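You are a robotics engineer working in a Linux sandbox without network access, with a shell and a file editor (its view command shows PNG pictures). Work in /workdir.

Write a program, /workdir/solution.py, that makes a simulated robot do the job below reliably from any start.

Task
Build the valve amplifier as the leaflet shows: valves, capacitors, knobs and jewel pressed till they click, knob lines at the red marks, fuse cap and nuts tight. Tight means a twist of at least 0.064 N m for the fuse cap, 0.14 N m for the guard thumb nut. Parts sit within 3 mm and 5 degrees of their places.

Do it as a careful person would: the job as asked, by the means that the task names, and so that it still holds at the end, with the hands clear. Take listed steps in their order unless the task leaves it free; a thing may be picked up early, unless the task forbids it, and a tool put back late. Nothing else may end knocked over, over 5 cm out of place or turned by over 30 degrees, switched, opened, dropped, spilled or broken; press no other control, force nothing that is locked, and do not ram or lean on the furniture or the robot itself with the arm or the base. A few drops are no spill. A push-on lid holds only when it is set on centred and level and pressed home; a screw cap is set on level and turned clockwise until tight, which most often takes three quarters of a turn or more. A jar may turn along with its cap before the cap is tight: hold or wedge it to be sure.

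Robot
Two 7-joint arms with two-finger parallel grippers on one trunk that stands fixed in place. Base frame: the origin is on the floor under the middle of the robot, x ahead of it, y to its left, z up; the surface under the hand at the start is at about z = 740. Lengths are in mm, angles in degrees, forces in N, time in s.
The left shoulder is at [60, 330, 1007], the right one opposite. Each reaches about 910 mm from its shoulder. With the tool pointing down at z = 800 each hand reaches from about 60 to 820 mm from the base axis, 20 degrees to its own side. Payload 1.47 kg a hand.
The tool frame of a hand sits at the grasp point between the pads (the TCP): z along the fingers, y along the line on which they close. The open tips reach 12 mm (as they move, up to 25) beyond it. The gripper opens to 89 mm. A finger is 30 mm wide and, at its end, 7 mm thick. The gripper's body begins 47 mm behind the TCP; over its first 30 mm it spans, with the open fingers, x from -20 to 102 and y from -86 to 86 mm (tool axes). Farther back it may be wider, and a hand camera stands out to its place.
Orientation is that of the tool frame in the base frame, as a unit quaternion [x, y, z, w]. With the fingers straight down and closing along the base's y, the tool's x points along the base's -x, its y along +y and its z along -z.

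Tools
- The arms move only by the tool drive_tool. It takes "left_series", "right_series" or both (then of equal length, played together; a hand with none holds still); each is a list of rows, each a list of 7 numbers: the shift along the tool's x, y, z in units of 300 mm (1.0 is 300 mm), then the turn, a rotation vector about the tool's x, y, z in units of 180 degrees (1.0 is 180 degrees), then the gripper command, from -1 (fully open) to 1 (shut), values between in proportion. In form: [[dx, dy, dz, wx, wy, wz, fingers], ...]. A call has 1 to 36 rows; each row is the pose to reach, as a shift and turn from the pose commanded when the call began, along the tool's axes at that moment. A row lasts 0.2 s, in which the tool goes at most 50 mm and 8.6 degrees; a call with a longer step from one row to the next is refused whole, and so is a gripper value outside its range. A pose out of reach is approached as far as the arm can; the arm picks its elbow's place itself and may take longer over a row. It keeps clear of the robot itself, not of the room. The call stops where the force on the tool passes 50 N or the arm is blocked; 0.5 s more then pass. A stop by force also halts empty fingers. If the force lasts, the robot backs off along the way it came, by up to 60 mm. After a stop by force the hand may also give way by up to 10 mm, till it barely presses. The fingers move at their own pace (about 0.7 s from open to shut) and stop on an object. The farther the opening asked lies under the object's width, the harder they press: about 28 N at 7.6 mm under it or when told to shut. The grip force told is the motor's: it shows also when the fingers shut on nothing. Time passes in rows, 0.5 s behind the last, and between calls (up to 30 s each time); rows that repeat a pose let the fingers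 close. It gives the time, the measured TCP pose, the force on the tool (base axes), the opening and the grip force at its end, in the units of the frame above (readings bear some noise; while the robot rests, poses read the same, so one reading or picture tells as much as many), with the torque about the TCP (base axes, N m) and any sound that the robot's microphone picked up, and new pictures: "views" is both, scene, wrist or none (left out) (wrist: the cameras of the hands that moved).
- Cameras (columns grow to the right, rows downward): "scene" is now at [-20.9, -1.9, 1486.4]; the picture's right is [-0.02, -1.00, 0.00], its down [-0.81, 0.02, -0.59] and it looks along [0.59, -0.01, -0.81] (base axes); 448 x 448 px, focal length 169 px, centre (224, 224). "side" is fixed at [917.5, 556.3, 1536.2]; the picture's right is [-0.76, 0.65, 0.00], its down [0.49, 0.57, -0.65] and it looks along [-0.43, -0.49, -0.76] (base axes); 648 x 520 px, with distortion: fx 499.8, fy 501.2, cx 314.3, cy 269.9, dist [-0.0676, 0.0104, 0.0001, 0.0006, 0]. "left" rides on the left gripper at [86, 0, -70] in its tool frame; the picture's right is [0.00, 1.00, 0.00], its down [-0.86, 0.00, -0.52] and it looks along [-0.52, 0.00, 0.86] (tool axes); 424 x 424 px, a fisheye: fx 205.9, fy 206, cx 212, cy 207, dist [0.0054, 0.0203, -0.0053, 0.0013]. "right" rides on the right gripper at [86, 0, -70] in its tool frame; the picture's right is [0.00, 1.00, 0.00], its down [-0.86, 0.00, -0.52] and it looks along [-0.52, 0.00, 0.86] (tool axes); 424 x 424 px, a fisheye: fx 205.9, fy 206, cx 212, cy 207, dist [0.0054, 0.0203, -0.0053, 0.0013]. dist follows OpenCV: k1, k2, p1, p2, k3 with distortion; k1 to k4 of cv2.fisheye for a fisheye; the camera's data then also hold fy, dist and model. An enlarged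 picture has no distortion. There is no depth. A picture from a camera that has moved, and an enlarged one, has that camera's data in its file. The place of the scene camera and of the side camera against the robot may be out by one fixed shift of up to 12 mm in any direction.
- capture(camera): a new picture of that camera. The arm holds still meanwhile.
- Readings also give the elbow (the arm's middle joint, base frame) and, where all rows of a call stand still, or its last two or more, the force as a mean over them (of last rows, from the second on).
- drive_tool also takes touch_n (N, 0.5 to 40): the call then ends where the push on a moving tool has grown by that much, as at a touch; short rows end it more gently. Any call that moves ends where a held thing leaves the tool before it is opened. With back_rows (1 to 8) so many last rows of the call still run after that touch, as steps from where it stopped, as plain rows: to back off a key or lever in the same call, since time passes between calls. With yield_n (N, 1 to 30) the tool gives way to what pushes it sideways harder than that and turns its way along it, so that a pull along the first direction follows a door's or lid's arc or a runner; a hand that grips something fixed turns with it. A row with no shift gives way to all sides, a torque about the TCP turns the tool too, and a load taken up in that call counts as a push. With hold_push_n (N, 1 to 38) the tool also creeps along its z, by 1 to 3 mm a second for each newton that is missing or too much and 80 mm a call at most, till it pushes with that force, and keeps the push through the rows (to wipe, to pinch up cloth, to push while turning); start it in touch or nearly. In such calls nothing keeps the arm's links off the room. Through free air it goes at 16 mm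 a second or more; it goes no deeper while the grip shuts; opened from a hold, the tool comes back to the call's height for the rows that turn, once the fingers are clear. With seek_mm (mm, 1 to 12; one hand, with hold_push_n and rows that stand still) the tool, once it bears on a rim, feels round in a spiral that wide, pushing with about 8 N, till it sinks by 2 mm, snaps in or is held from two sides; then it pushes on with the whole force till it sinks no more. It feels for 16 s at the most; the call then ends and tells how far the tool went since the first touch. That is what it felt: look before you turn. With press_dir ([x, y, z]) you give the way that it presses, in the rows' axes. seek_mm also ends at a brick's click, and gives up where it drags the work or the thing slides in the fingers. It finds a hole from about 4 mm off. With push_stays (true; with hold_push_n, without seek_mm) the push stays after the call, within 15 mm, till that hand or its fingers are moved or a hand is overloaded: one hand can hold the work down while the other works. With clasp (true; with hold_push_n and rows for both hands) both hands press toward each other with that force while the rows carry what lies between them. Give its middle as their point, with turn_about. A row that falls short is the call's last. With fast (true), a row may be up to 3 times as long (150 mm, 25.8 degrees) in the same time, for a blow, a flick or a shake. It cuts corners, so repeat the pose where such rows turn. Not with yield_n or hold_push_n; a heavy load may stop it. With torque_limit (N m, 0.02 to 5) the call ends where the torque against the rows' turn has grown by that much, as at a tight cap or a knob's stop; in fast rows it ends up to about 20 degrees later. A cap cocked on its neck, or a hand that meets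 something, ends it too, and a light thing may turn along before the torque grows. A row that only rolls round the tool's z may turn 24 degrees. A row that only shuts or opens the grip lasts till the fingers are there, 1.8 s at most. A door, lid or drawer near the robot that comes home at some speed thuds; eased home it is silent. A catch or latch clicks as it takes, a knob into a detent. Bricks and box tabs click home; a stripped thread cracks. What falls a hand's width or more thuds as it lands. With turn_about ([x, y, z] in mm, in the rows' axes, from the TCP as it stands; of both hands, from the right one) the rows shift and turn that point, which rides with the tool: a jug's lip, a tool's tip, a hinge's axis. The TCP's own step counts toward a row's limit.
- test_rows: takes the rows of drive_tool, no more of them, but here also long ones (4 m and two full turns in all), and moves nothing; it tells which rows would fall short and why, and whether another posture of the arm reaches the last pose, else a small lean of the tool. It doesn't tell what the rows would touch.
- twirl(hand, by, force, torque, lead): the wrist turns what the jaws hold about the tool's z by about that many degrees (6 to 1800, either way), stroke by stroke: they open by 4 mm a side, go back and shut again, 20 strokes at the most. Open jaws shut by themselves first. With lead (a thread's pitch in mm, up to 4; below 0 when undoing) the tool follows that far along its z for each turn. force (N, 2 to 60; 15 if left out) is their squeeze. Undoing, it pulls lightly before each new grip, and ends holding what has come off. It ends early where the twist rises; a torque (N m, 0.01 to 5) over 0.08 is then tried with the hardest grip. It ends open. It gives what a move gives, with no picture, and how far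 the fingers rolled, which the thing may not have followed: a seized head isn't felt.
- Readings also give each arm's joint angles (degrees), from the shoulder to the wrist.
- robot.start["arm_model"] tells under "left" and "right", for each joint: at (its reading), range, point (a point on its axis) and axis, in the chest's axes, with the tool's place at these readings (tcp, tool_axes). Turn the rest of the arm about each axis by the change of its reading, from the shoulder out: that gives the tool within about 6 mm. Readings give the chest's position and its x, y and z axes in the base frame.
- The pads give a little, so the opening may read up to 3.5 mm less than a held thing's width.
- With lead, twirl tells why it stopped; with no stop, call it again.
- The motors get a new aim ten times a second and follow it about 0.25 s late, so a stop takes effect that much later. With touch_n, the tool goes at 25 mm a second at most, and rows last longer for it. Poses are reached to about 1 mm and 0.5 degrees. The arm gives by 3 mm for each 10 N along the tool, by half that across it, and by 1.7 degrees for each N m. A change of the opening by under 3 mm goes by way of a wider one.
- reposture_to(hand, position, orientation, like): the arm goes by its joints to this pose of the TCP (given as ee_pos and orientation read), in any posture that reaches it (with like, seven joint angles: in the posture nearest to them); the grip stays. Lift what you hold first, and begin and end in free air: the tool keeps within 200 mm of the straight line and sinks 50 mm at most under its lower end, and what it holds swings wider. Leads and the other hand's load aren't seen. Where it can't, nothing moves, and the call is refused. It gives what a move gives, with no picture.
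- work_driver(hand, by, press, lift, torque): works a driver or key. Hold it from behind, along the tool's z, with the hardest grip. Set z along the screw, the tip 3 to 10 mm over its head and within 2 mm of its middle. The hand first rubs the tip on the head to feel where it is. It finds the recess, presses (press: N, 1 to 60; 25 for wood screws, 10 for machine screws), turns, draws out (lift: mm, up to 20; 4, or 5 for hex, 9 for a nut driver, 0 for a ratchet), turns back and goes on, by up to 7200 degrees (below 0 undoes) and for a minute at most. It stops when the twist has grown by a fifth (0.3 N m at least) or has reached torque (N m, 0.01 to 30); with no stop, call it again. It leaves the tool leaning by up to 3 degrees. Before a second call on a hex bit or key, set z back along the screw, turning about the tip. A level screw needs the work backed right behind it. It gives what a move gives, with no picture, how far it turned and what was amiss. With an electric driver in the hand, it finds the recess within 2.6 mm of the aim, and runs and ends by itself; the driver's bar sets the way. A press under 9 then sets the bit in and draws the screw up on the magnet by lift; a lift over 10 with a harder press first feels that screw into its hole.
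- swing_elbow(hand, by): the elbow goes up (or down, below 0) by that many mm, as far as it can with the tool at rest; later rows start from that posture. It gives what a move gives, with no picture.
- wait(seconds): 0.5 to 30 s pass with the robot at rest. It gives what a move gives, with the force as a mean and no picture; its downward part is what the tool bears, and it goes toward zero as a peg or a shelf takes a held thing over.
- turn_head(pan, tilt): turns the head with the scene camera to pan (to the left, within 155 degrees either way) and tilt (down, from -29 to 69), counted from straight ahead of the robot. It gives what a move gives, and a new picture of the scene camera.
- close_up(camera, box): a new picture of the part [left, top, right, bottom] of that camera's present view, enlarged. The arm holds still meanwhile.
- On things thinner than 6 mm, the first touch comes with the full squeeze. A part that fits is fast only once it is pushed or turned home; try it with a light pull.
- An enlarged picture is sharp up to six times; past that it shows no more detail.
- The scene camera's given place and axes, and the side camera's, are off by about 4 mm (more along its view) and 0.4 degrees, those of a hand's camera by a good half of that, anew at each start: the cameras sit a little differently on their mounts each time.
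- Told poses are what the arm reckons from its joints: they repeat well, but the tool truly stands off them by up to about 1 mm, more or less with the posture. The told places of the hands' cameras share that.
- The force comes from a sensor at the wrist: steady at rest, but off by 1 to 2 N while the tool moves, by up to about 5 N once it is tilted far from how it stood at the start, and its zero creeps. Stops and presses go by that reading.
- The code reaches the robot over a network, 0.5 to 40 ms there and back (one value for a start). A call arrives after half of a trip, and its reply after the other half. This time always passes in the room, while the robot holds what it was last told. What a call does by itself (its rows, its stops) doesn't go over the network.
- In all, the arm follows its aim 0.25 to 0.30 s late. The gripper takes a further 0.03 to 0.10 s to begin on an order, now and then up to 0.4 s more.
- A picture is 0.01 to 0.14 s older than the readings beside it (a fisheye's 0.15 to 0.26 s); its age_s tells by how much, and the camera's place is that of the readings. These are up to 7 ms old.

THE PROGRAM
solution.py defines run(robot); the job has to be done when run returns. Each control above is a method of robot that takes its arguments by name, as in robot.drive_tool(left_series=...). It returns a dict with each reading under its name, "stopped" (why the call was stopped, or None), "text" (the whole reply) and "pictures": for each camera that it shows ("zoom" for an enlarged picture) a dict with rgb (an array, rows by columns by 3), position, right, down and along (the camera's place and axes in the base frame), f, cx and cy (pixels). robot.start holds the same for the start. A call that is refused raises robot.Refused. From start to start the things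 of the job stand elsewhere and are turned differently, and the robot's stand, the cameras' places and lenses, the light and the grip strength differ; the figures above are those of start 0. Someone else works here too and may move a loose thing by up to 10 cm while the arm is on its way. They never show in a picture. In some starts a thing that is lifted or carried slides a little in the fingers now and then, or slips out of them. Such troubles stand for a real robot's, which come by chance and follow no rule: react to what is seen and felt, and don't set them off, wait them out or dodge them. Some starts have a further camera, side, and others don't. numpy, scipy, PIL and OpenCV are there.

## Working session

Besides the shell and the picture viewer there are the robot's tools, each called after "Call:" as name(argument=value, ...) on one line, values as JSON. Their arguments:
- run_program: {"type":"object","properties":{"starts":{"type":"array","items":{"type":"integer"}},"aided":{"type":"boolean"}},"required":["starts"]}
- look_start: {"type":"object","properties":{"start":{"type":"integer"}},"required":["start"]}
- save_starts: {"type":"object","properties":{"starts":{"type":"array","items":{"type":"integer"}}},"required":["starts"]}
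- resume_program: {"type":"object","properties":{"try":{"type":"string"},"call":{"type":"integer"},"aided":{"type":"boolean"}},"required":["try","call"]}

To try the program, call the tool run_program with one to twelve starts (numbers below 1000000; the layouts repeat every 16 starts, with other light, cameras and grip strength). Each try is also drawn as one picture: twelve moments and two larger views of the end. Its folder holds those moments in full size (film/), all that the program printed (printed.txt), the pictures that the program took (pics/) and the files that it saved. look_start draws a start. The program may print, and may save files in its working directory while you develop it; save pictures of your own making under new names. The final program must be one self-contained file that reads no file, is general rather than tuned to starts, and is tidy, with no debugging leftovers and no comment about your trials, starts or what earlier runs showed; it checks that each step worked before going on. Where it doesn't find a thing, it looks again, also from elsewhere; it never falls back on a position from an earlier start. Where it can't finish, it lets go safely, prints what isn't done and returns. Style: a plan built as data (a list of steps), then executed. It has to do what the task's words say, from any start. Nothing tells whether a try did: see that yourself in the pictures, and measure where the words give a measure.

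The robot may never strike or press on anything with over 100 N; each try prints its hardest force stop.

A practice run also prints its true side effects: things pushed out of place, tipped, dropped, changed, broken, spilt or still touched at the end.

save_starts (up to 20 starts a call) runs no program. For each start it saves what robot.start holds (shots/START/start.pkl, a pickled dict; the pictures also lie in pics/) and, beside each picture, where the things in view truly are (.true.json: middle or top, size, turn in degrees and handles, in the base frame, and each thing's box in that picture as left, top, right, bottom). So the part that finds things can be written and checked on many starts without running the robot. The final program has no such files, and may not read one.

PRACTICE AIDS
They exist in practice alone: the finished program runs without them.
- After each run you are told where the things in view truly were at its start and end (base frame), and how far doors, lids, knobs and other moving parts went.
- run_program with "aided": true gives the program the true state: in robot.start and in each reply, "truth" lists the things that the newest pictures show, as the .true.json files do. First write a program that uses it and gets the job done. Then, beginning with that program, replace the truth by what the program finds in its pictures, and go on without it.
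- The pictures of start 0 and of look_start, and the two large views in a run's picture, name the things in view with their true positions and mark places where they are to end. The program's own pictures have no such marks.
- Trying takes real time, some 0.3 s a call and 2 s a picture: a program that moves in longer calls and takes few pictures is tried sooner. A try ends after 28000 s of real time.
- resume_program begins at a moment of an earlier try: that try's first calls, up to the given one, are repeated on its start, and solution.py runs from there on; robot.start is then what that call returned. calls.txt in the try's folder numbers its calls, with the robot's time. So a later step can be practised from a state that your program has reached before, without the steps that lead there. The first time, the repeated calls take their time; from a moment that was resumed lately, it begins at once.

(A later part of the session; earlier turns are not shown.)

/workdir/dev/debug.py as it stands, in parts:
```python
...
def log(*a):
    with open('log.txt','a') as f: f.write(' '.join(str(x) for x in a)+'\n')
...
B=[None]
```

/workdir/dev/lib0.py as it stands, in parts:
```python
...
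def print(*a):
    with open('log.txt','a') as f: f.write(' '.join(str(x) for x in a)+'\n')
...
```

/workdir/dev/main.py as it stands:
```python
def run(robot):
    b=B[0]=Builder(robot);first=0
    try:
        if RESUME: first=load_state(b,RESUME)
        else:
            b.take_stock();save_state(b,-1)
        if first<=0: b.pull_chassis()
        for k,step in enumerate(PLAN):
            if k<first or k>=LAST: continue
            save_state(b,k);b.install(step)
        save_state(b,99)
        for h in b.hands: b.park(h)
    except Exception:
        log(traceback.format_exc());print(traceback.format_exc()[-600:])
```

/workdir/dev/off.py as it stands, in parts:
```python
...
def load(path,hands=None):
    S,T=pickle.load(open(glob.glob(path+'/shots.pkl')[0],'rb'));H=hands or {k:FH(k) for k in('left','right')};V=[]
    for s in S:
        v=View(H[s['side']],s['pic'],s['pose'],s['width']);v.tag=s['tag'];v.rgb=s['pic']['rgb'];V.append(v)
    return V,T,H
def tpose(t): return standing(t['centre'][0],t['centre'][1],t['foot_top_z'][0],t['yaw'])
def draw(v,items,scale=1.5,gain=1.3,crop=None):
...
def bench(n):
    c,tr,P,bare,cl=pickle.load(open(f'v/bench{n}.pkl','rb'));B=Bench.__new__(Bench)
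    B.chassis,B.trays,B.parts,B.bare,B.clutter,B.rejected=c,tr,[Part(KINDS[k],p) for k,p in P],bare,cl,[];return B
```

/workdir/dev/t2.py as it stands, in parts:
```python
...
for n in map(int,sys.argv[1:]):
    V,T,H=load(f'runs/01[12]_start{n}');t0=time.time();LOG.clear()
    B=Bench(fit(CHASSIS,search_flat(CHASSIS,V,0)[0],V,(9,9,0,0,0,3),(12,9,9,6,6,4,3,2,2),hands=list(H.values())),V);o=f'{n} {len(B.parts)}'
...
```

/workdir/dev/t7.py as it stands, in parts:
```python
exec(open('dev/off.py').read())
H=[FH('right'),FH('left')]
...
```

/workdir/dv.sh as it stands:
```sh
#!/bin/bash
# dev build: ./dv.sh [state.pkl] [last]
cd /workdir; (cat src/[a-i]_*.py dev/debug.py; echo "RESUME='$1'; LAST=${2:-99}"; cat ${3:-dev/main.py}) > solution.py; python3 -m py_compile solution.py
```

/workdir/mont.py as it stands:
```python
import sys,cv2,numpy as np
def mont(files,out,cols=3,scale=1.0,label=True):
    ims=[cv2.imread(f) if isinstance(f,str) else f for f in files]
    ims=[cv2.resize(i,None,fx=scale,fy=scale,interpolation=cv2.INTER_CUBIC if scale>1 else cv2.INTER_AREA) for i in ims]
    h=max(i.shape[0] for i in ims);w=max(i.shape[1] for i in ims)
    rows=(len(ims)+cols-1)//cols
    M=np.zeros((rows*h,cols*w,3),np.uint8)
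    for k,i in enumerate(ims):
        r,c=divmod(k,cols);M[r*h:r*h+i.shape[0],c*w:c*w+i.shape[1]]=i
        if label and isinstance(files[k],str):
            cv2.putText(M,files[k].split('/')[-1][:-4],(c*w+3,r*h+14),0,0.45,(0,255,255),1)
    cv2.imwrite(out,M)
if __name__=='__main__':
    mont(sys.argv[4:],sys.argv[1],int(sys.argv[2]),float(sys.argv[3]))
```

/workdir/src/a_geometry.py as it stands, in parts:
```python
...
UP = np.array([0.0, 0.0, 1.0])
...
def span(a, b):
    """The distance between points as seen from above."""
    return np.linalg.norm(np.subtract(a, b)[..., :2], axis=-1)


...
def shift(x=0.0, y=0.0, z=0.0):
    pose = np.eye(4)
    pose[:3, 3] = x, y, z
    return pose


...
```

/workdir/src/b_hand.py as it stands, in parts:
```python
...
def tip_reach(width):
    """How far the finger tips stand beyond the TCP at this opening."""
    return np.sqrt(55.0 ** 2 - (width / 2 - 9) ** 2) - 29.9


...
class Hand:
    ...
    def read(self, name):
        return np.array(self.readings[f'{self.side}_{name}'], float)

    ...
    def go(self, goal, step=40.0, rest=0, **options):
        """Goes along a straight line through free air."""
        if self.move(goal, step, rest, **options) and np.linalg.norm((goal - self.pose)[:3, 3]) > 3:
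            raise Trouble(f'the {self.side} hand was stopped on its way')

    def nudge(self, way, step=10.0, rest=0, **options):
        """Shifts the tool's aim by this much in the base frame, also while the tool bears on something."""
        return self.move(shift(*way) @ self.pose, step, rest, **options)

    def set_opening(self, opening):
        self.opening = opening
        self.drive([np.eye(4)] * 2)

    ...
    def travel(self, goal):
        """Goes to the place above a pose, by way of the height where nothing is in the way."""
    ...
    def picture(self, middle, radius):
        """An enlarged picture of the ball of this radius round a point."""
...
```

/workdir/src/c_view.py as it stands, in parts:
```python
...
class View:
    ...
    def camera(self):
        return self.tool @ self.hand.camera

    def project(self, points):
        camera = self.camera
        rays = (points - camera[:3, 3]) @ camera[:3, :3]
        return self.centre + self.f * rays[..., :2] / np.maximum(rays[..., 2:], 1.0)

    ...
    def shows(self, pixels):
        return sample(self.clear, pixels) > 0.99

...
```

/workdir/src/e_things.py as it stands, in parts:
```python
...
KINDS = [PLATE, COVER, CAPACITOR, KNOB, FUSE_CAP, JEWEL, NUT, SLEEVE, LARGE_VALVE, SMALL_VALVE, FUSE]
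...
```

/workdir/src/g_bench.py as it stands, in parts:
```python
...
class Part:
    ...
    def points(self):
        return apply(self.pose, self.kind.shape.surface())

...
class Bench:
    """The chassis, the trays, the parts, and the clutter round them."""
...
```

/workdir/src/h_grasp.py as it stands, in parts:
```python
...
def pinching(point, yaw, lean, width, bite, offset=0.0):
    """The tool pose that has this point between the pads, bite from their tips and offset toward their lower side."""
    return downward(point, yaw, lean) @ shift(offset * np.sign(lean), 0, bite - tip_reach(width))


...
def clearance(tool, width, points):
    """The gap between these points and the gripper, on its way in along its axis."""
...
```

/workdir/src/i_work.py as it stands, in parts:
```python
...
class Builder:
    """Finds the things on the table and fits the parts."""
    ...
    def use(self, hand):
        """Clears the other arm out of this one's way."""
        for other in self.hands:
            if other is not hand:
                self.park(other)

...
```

View /workdir/v/a.png

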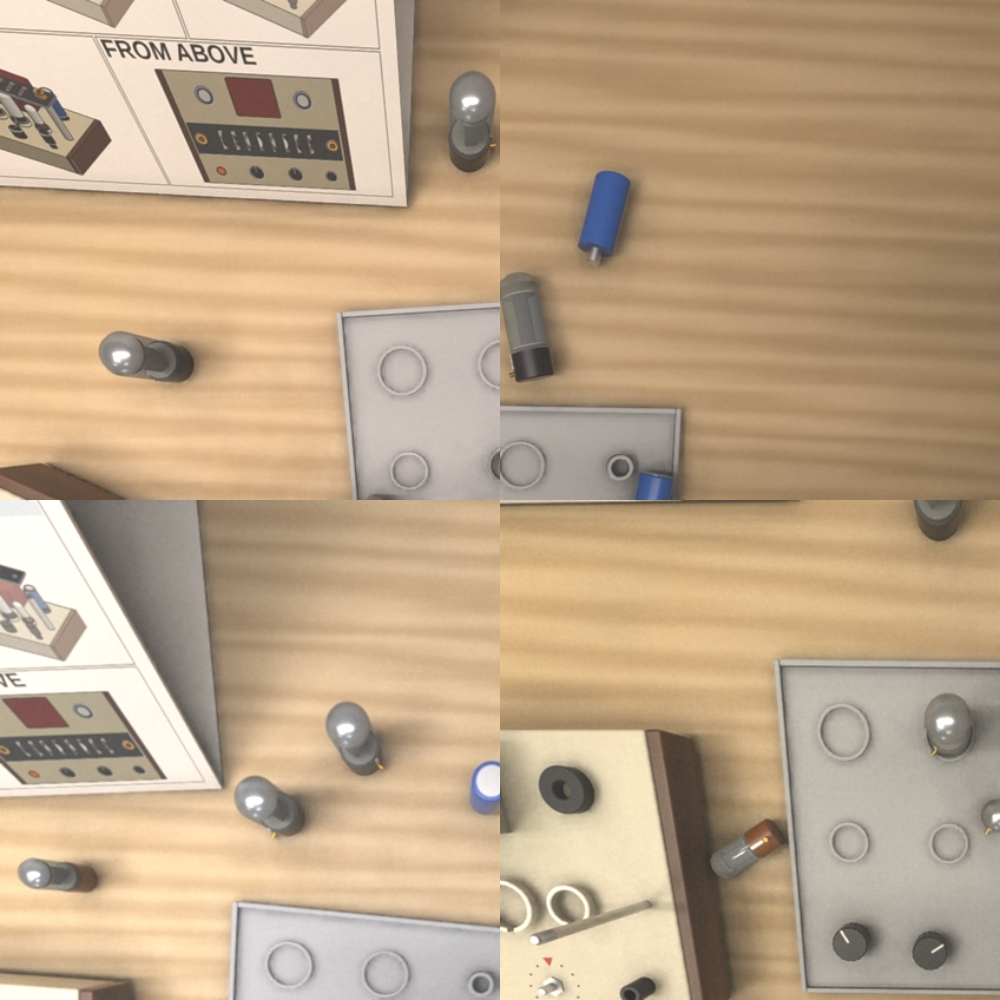

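```bash
cd /workdir; python3 - <<'E'
exec(open('dev/off.py').read())
ims=[]
for n,p in ((28,(689,-374,758)),(29,(662,-282,758)),(17,(600,-150,750))):
    V,T,H=load(f'runs/01[12]_start{n}');B=bench(n);p=np.array(p,float)
    print([ (t['name'],t['centre'],t['size'],t['yaw'],t['tilt'],t['foot_top_z']) for t in T if t['tilt']>3])
    vs=sorted([v for v in V if abs(v.project(p)-v.centre).max()<v.centre.min()-70 and v.shows(v.project(p[None]))[0]],key=lambda v:span(v.camera[:3,3],p))[:3]
    row=[]
    for v in vs:
        u=v.project(p);im=cv2.getRectSubPix(np.clip(v.rgb[:,:,::-1]*1.3,0,255).astype(np.uint8),(200,200),tuple(u));row.append(cv2.resize(im,(400,400),interpolation=cv2.INTER_CUBIC))
    ims.append(np.hstack(row+[row[0]*0]*(3-len(row))))
cv2.imwrite('v/a.png',np.vstack(ims))
E
```

```text
[('capacitor', [690.0, -373.0, 758.0], [25.0, 25.0, 55.0], -99.0, 90, [744.0, 773.0]), ('large valve', [819.0, -282.0, 754.0], [28.0, 32.0, 72.0], -76.0, 91, [737.0, 771.0]), ('capacitor', [888.0, -336.0, 752.0], [25.0, 25.0, 55.0], 76.0, 90, [735.0, 769.0])]
[('capacitor', [663.0, -285.0, 758.0], [25.0, 25.0, 55.0], -33.0, 90, [741.0, 775.0])]
[('small valve', [565.0, -148.0, 752.0], [21.0, 24.0, 55.0], 30.0, 91, [737.0, 766.0])]
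```

View /workdir/v/a.png

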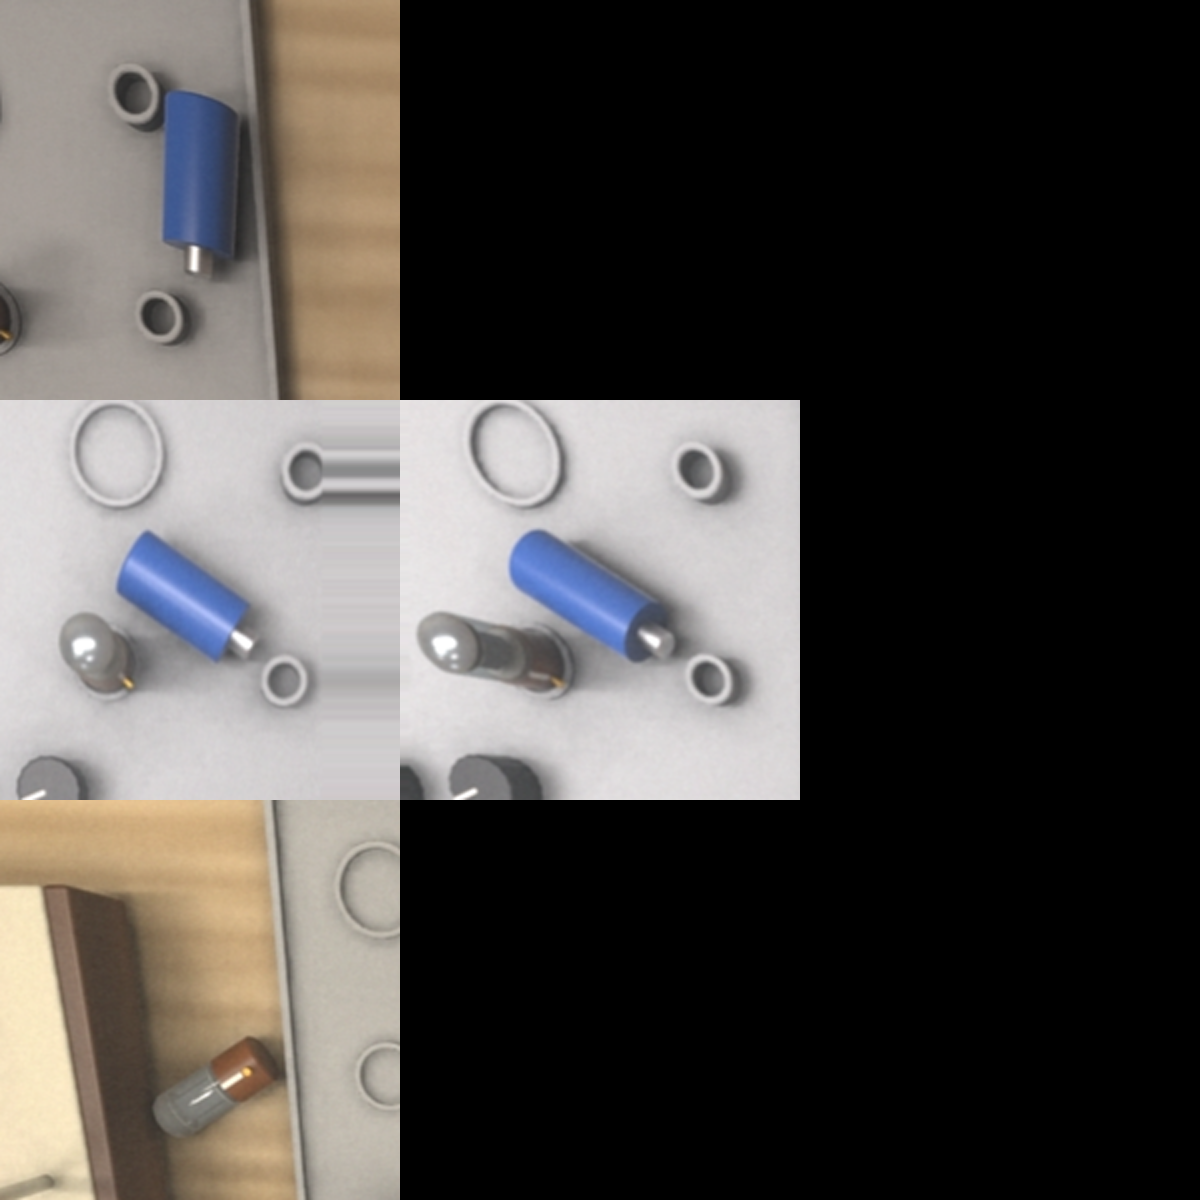

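```bash
cd /workdir; cat > dev/e10.py <<'E'
def run(robot):
    b=B[0]=Builder(robot);h=b.hands[1]
    c,tr,P,bare,cl=pickle.load(open('/workdir/v/bench27.pkl','rb'));be=b.bench=Bench.__new__(Bench)
    be.chassis,be.trays,be.parts,be.clutter,be.rejected=c,tr,[Part(KINDS[k],p) for k,p in P],cl,[]
    t=tr[0];b.use(h)
    pts=np.concatenate([p.points() for p in be.parts])
    opts=[t@pinching((x,118.5,13),0,0,3,4.5) for x in (0,-30,30,-60,60)]
    log([clearance(o,20,pts) for o in opts])
    tool=max(opts,key=lambda o:clearance(o,20,pts));h.opening=20
    h.travel(tool);h.picture(tool[:3,3],120)
    tool=shift(z=-1.5)@tool
    h.go(shift(z=30)@tool);h.go(shift(z=tip_reach(20)-tip_reach(3))@tool,step=5,rest=1,touch_n=8);h.picture(tool[:3,3],60);h.set_opening(0)
    for k in range(3): h.nudge((-10,0,0),step=2,rest=2,touch_n=20)
    h.picture(tool[:3,3],120)
    h.set_opening(20);h.nudge(40*UP)
E
./dv.sh "" 99 dev/e10.py
```

```text
(no output)
```

Call:
run_program(starts=[27])

```text
start 27: the program ran to its end; ended at 25 s after 15 calls; force stops 0; side effects: none; picture: runs/016_start27/film.png
truly, at the start (base frame, mm): amplifier chassis middle [668.0, 101.0, 815.0], turned 174.0 degrees; guard plate middle [848.0, 380.0, 757.0], turned -88.0 degrees; transformer cover middle [743.0, 459.0, 771.0], turned -115.0 degrees; fuse middle [693.0, 289.0, 762.0], turned -88.0 degrees; spacer sleeve middle [769.0, 352.0, 788.0], turned -88.0 degrees; spacer sleeve middle [771.0, 292.0, 788.0], turned -88.0 degrees; fuse cap middle [721.0, 317.0, 757.0], turned -85.0 degrees; guard thumb nut middle [559.0, 538.0, 747.0], turned -39.0 degrees; guard thumb nut middle [574.0, 484.0, 747.0], turned 41.0 degrees; large valve middle [829.0, -147.0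, 782.0], turned -68.0 degrees; small valve middle [734.0, -118.0, 773.0], turned -122.0 degrees; capacitor middle [751.0, -264.0, 773.0], turned -48.0 degrees; pointer knob middle [663.0, -123.0, 755.0], turned -98.0 degrees; large valve middle [914.0, -163.0, 776.0], turned -180.0 degrees; small valve middle [754.0, -216.0, 773.0], turned -38.0 degrees; capacitor middle [838.0, -262.0, 773.0], turned -30.0 degrees
truly, at the end (base frame, mm): amplifier chassis middle [668.0, 101.0, 815.0], turned 174.0 degrees; guard plate middle [848.0, 380.0, 757.0], turned -88.0 degrees; transformer cover middle [743.0, 459.0, 771.0], turned -115.0 degrees; fuse middle [693.0, 289.0, 762.0], turned -88.0 degrees; spacer sleeve middle [769.0, 352.0, 788.0], turned -88.0 degrees; spacer sleeve middle [771.0, 292.0, 788.0], turned -88.0 degrees; fuse cap middle [721.0, 317.0, 757.0], turned -85.0 degrees; guard thumb nut middle [559.0, 538.0, 747.0], turned -39.0 degrees; guard thumb nut middle [574.0, 484.0, 747.0], turned 41.0 degrees; large valve middle [829.0, -147.0, 782.0], turned -68.0 degrees; small valve middle [734.0, -118.0, 773.0], turned -122.0 degrees; capacitor middle [751.0, -264.0, 773.0], turned -48.0 degrees; pointer knob middle [663.0, -123.0, 755.0], turned -98.0 degrees; large valve middle [914.0, -163.0, 776.0], turned -180.0 degrees; small valve middle [754.0, -216.0, 773.0], turned -38.0 degrees; capacitor middle [838.0, -262.0, 773.0], turned -30.0 degrees
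```

```bash
cd /workdir; cut -c1-200 runs/016_start27/log.txt; python3 - <<'E'
import pickle,glob,cv2,numpy as np
ims=[cv2.resize(pickle.load(open(f,'rb'))['pic']['rgb'][:,:,::-1],(450,450)) for f in sorted(glob.glob('runs/016_start27/shots/*.pkl'))]
cv2.imwrite('v/a.png',np.hstack(ims))
E
```

```text
   #1 3.5 r repos   p[ 300.  -560.6 1080.1] F[-0.2 -0.3  0. ] M[ 0.01 -0.04  0.01] w88.8 q7=-3 
   #2 4.5 r drive 2  p[ 300.1 -559.2 1080.3] F[-0.4 -0.1  0. ] M[ 0.   -0.05  0.01] w88.8 q7=-3 
[20.0, 20.0, 17.959680211205374, 13.975825110863752, 7.959680260762944]
   #3 9.7 l repos   p[649.9 372.3 954.7] F[-0.1  0.  -0.2] M[ 0.   -0.01  0.  ] w88.8 q7=88 
   #4 10.6 l drive 2  p[650.6 372.4 955.7] F[-0.2  0.1 -0.1] M[-0.02 -0.02  0.  ] w20.4 q7=88 
   #5 picture
   #6 12.2 l drive 4  p[650.3 371.6 800.6] F[-0.1  0.  -0.1] M[ 0.   -0.02  0.  ] w20.4 q7=87 
   #7 14.2 l drive 7 {'touch_n': 8} p[650.8 372.2 773. ] F[-0.1 -0.1  0.2] M[ 0.01 -0.01  0.01] w20.4 q7=87 
   #8 picture
   #9 15.6 l drive 2  p[651.4 372.  774.3] F[-0.3  0.1  3. ] M[-0.05  0.01 -0.01] w0.0 q7=87 
   #10 17.6 l drive 7 {'touch_n': 20} p[640.9 371.7 772.8] F[0. 0. 0.] M[ 0.   -0.01  0.  ] w0.0 q7=87 
   #11 19.8 l drive 8 {'touch_n': 20} p[630.6 371.6 772.9] F[-0.2  0.   0. ] M[-0.01 -0.03  0.  ] w0.0 q7=87 
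   #12 21.9 l drive 8 {'touch_n': 20} p[620.8 371.4 773. ] F[-0.2  0.1  0. ] M[-0.01 -0.03  0.  ] w0.0 q7=87 
   #13 picture
   #14 23.1 l drive 2  p[620.8 371.4 773. ] F[-0.1  0.1  0.1] M[-0.02 -0.01  0.  ] w20.0 q7=87 
   #15 24.7 l drive 5  p[620.1 371.8 812.9] F[-0.2  0.2 -0.2] M[-0.02 -0.03 -0.01] w20.0 q7=87 
```

View /workdir/v/a.png

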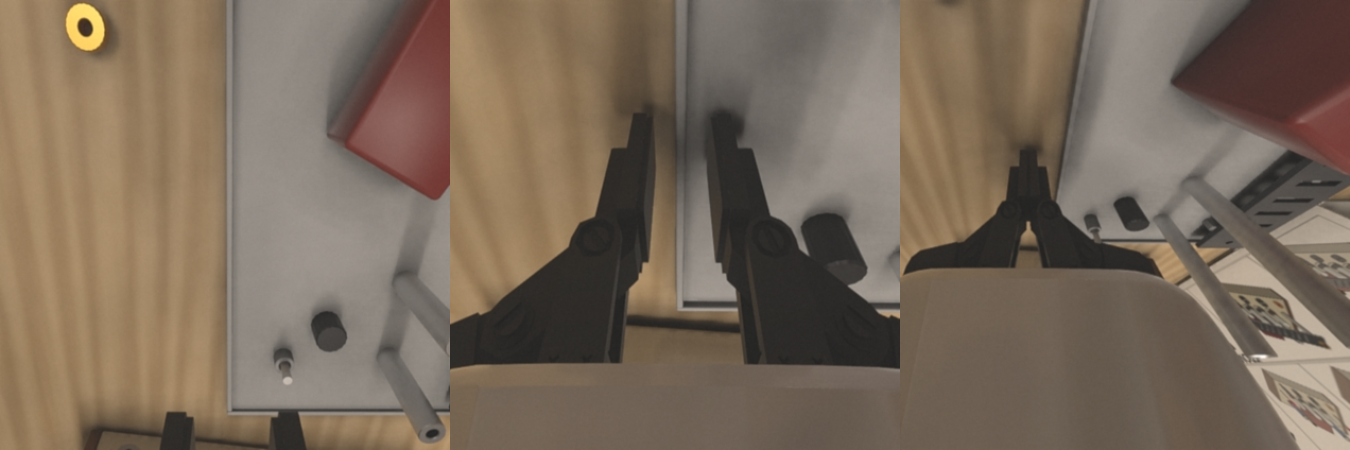

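```bash
cd /workdir; python3 - <<'E'
s=open('dev/e10.py').read()
i=s.index("    h.go(shift(z=30)@tool)")
s=s[:i]+'''    h.go(shift(z=8)@tool);h.nudge(-15*UP,step=1,touch_n=3);h.nudge((0,0,0),rest=2);h.set_opening(0)
    for k in range(3): h.nudge((-10,0,0),step=2,rest=2,touch_n=20)
    h.picture(tool[:3,3],120)
    h.set_opening(20);h.nudge(30*UP);h.set_opening(0)
    tool=t@pinching((0,118.5,13),0,0,3,0);h.go(shift(z=10)@tool);h.nudge(-20*UP,step=1,touch_n=3);h.nudge(20*UP)
    tool=t@pinching((0,150,13),0,0,3,0);h.go(shift(z=10)@tool);h.go(shift(z=-6)@tool);h.nudge(-20*UP,step=1,touch_n=3);h.nudge(20*UP)
'''
open('dev/e10.py','w').write(s)
E
./dv.sh "" 99 dev/e10.py
```

```text
(no output)
```

Call:
run_program(starts=[27])

```text
start 27: the program ran to its end; ended at 37 s after 23 calls; force stops 0; side effects: none; picture: runs/017_start27/film.png
truly, at the start (base frame, mm): amplifier chassis middle [668.0, 101.0, 815.0], turned 174.0 degrees; guard plate middle [848.0, 380.0, 757.0], turned -88.0 degrees; transformer cover middle [743.0, 459.0, 771.0], turned -115.0 degrees; fuse middle [693.0, 289.0, 762.0], turned -88.0 degrees; spacer sleeve middle [769.0, 352.0, 788.0], turned -88.0 degrees; spacer sleeve middle [771.0, 292.0, 788.0], turned -88.0 degrees; fuse cap middle [721.0, 317.0, 757.0], turned -85.0 degrees; guard thumb nut middle [559.0, 538.0, 747.0], turned -39.0 degrees; guard thumb nut middle [574.0, 484.0, 747.0], turned 41.0 degrees; large valve middle [829.0, -147.0, 782.0], turned -68.0 degrees; small valve middle [734.0, -118.0, 773.0], turned -122.0 degrees; capacitor middle [751.0, -264.0, 773.0], turned -48.0 degrees; pointer knob middle [663.0, -123.0, 755.0], turned -98.0 degrees; large valve middle [914.0, -163.0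, 776.0], turned -180.0 degrees; small valve middle [754.0, -216.0, 773.0], turned -38.0 degrees; capacitor middle [838.0, -262.0, 773.0], turned -30.0 degrees
truly, at the end (base frame, mm): amplifier chassis middle [668.0, 101.0, 815.0], turned 174.0 degrees; guard plate middle [818.0, 378.0, 757.0], turned -88.0 degrees; transformer cover middle [714.0, 458.0, 771.0], turned -116.0 degrees; fuse middle [663.0, 288.0, 762.0], turned -88.0 degrees; spacer sleeve middle [739.0, 351.0, 788.0], turned -88.0 degrees; spacer sleeve middle [741.0, 291.0, 788.0], turned -88.0 degrees; fuse cap middle [691.0, 316.0, 757.0], turned -85.0 degrees; guard thumb nut middle [559.0, 538.0, 747.0], turned -39.0 degrees; guard thumb nut middle [574.0, 484.0, 747.0], turned 41.0 degrees; large valve middle [829.0, -147.0, 782.0], turned -68.0 degrees; small valve middle [734.0, -118.0, 773.0], turned -122.0 degrees; capacitor middle [751.0, -264.0, 773.0], turned -48.0 degrees; pointer knob middle [663.0, -123.0, 755.0], turned -98.0 degrees; large valve middle [914.0, -163.0, 776.0], turned -180.0 degrees; small valve middle [754.0, -216.0, 773.0], turned -38.0 degrees; capacitor middle [838.0, -262.0, 773.0], turned -30.0 degrees
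```

```bash
cd /workdir; cut -c1-170 runs/017_start27/log.txt | tail -n +6
```

```text
   #5 picture
   #6 12.4 l drive 5  p[649.  372.1 778.5] F[ 0.   0.  -0.1] M[0.01 0.   0.  ] w20.4 q7=87 
   #7 14.8 l drive 15 {'touch_n': 3} p[649.6 371.9 771.4] F[0.1 0.1 0.4] M[-0.02 -0.01  0.01] w20.4 q7=87 stopped in row 9 (left hand): the force on the tool changed by a
   #8 15.9 l drive 3  p[649.6 371.9 771.4] F[0.  0.1 0.2] M[-0.01  0.    0.01] w20.4 q7=87 
   #9 17.1 l drive 2  p[649.6 372.  771.5] F[ 0.  -0.2  0.4] M[ 0.13 -0.02  0.2 ] w4.0 q7=87 
   #10 19.3 l drive 8 {'touch_n': 20} p[640.  371.9 771.6] F[0.6 0.1 0.3] M[-0.1  -0.02 -0.13] w4.0 q7=87 
   #11 21.3 l drive 7 {'touch_n': 20} p[629.7 371.7 771.5] F[ 0.7 -0.2  0.1] M[ 0.38 -0.01  0.1 ] w4.0 q7=87 
   #12 23.4 l drive 8 {'touch_n': 20} p[620.  371.7 771.4] F[1.5 0.3 0.2] M[ 0.07 -0.03 -0.03] w4.0 q7=87 
   #13 picture
   #14 24.7 l drive 2  p[619.6 371.7 771.8] F[-0.1  0.   0.1] M[ 0.   -0.02  0.  ] w20.0 q7=86 
   #15 25.9 l drive 3  p[619.9 371.9 801.6] F[-0.1  0.1 -0.2] M[-0.02 -0.01 -0.01] w20.0 q7=87 
   #16 27.0 l drive 2  p[620.1 371.9 801.7] F[-0.1  0.2  0. ] M[-0.03 -0.02 -0.01] w0.0 q7=87 
   #17 27.9 l drive 1  p[649.7 372.3 786.7] F[-0.4  0.4  0.1] M[-0.06 -0.06  0.01] w0.0 q7=87 
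   #18 32.5 l drive 20 {'touch_n': 3} p[649.8 372.6 770.5] F[-0.2  0.1  0.5] M[-0.02 -0.02  0.  ] w0.0 q7=86 stopped in row 20 (left hand): the force on the tool changed 
   #19 33.5 l drive 2  p[649.7 372.7 789.9] F[-0.2  0.4 -0.1] M[-0.07 -0.03  0.  ] w0.0 q7=86 
   #20 34.3 l drive 1  p[618.9 370.  788.2] F[-0.2 -0.3 -0.2] M[ 0.05 -0.02  0.  ] w0.0 q7=87 
   #21 35.0 l drive 1  p[619.9 372.  774.3] F[-1.6 -0.2  5.1] M[-0.07  0.03 -0.03] w0.0 q7=86 
   #22 36.3 l drive 21 {'touch_n': 3} p[619.8 372.  774.4] F[-0.4  0.1  0.9] M[-0.02 -0.02  0.  ] w0.0 q7=87 stopped in row 4 (left hand): the force on the tool changed b
   #23 37.5 l drive 3  p[618.7 371.6 794.3] F[-0.2  0.1  0. ] M[-0.01 -0.04 -0.01] w0.0 q7=87 
```

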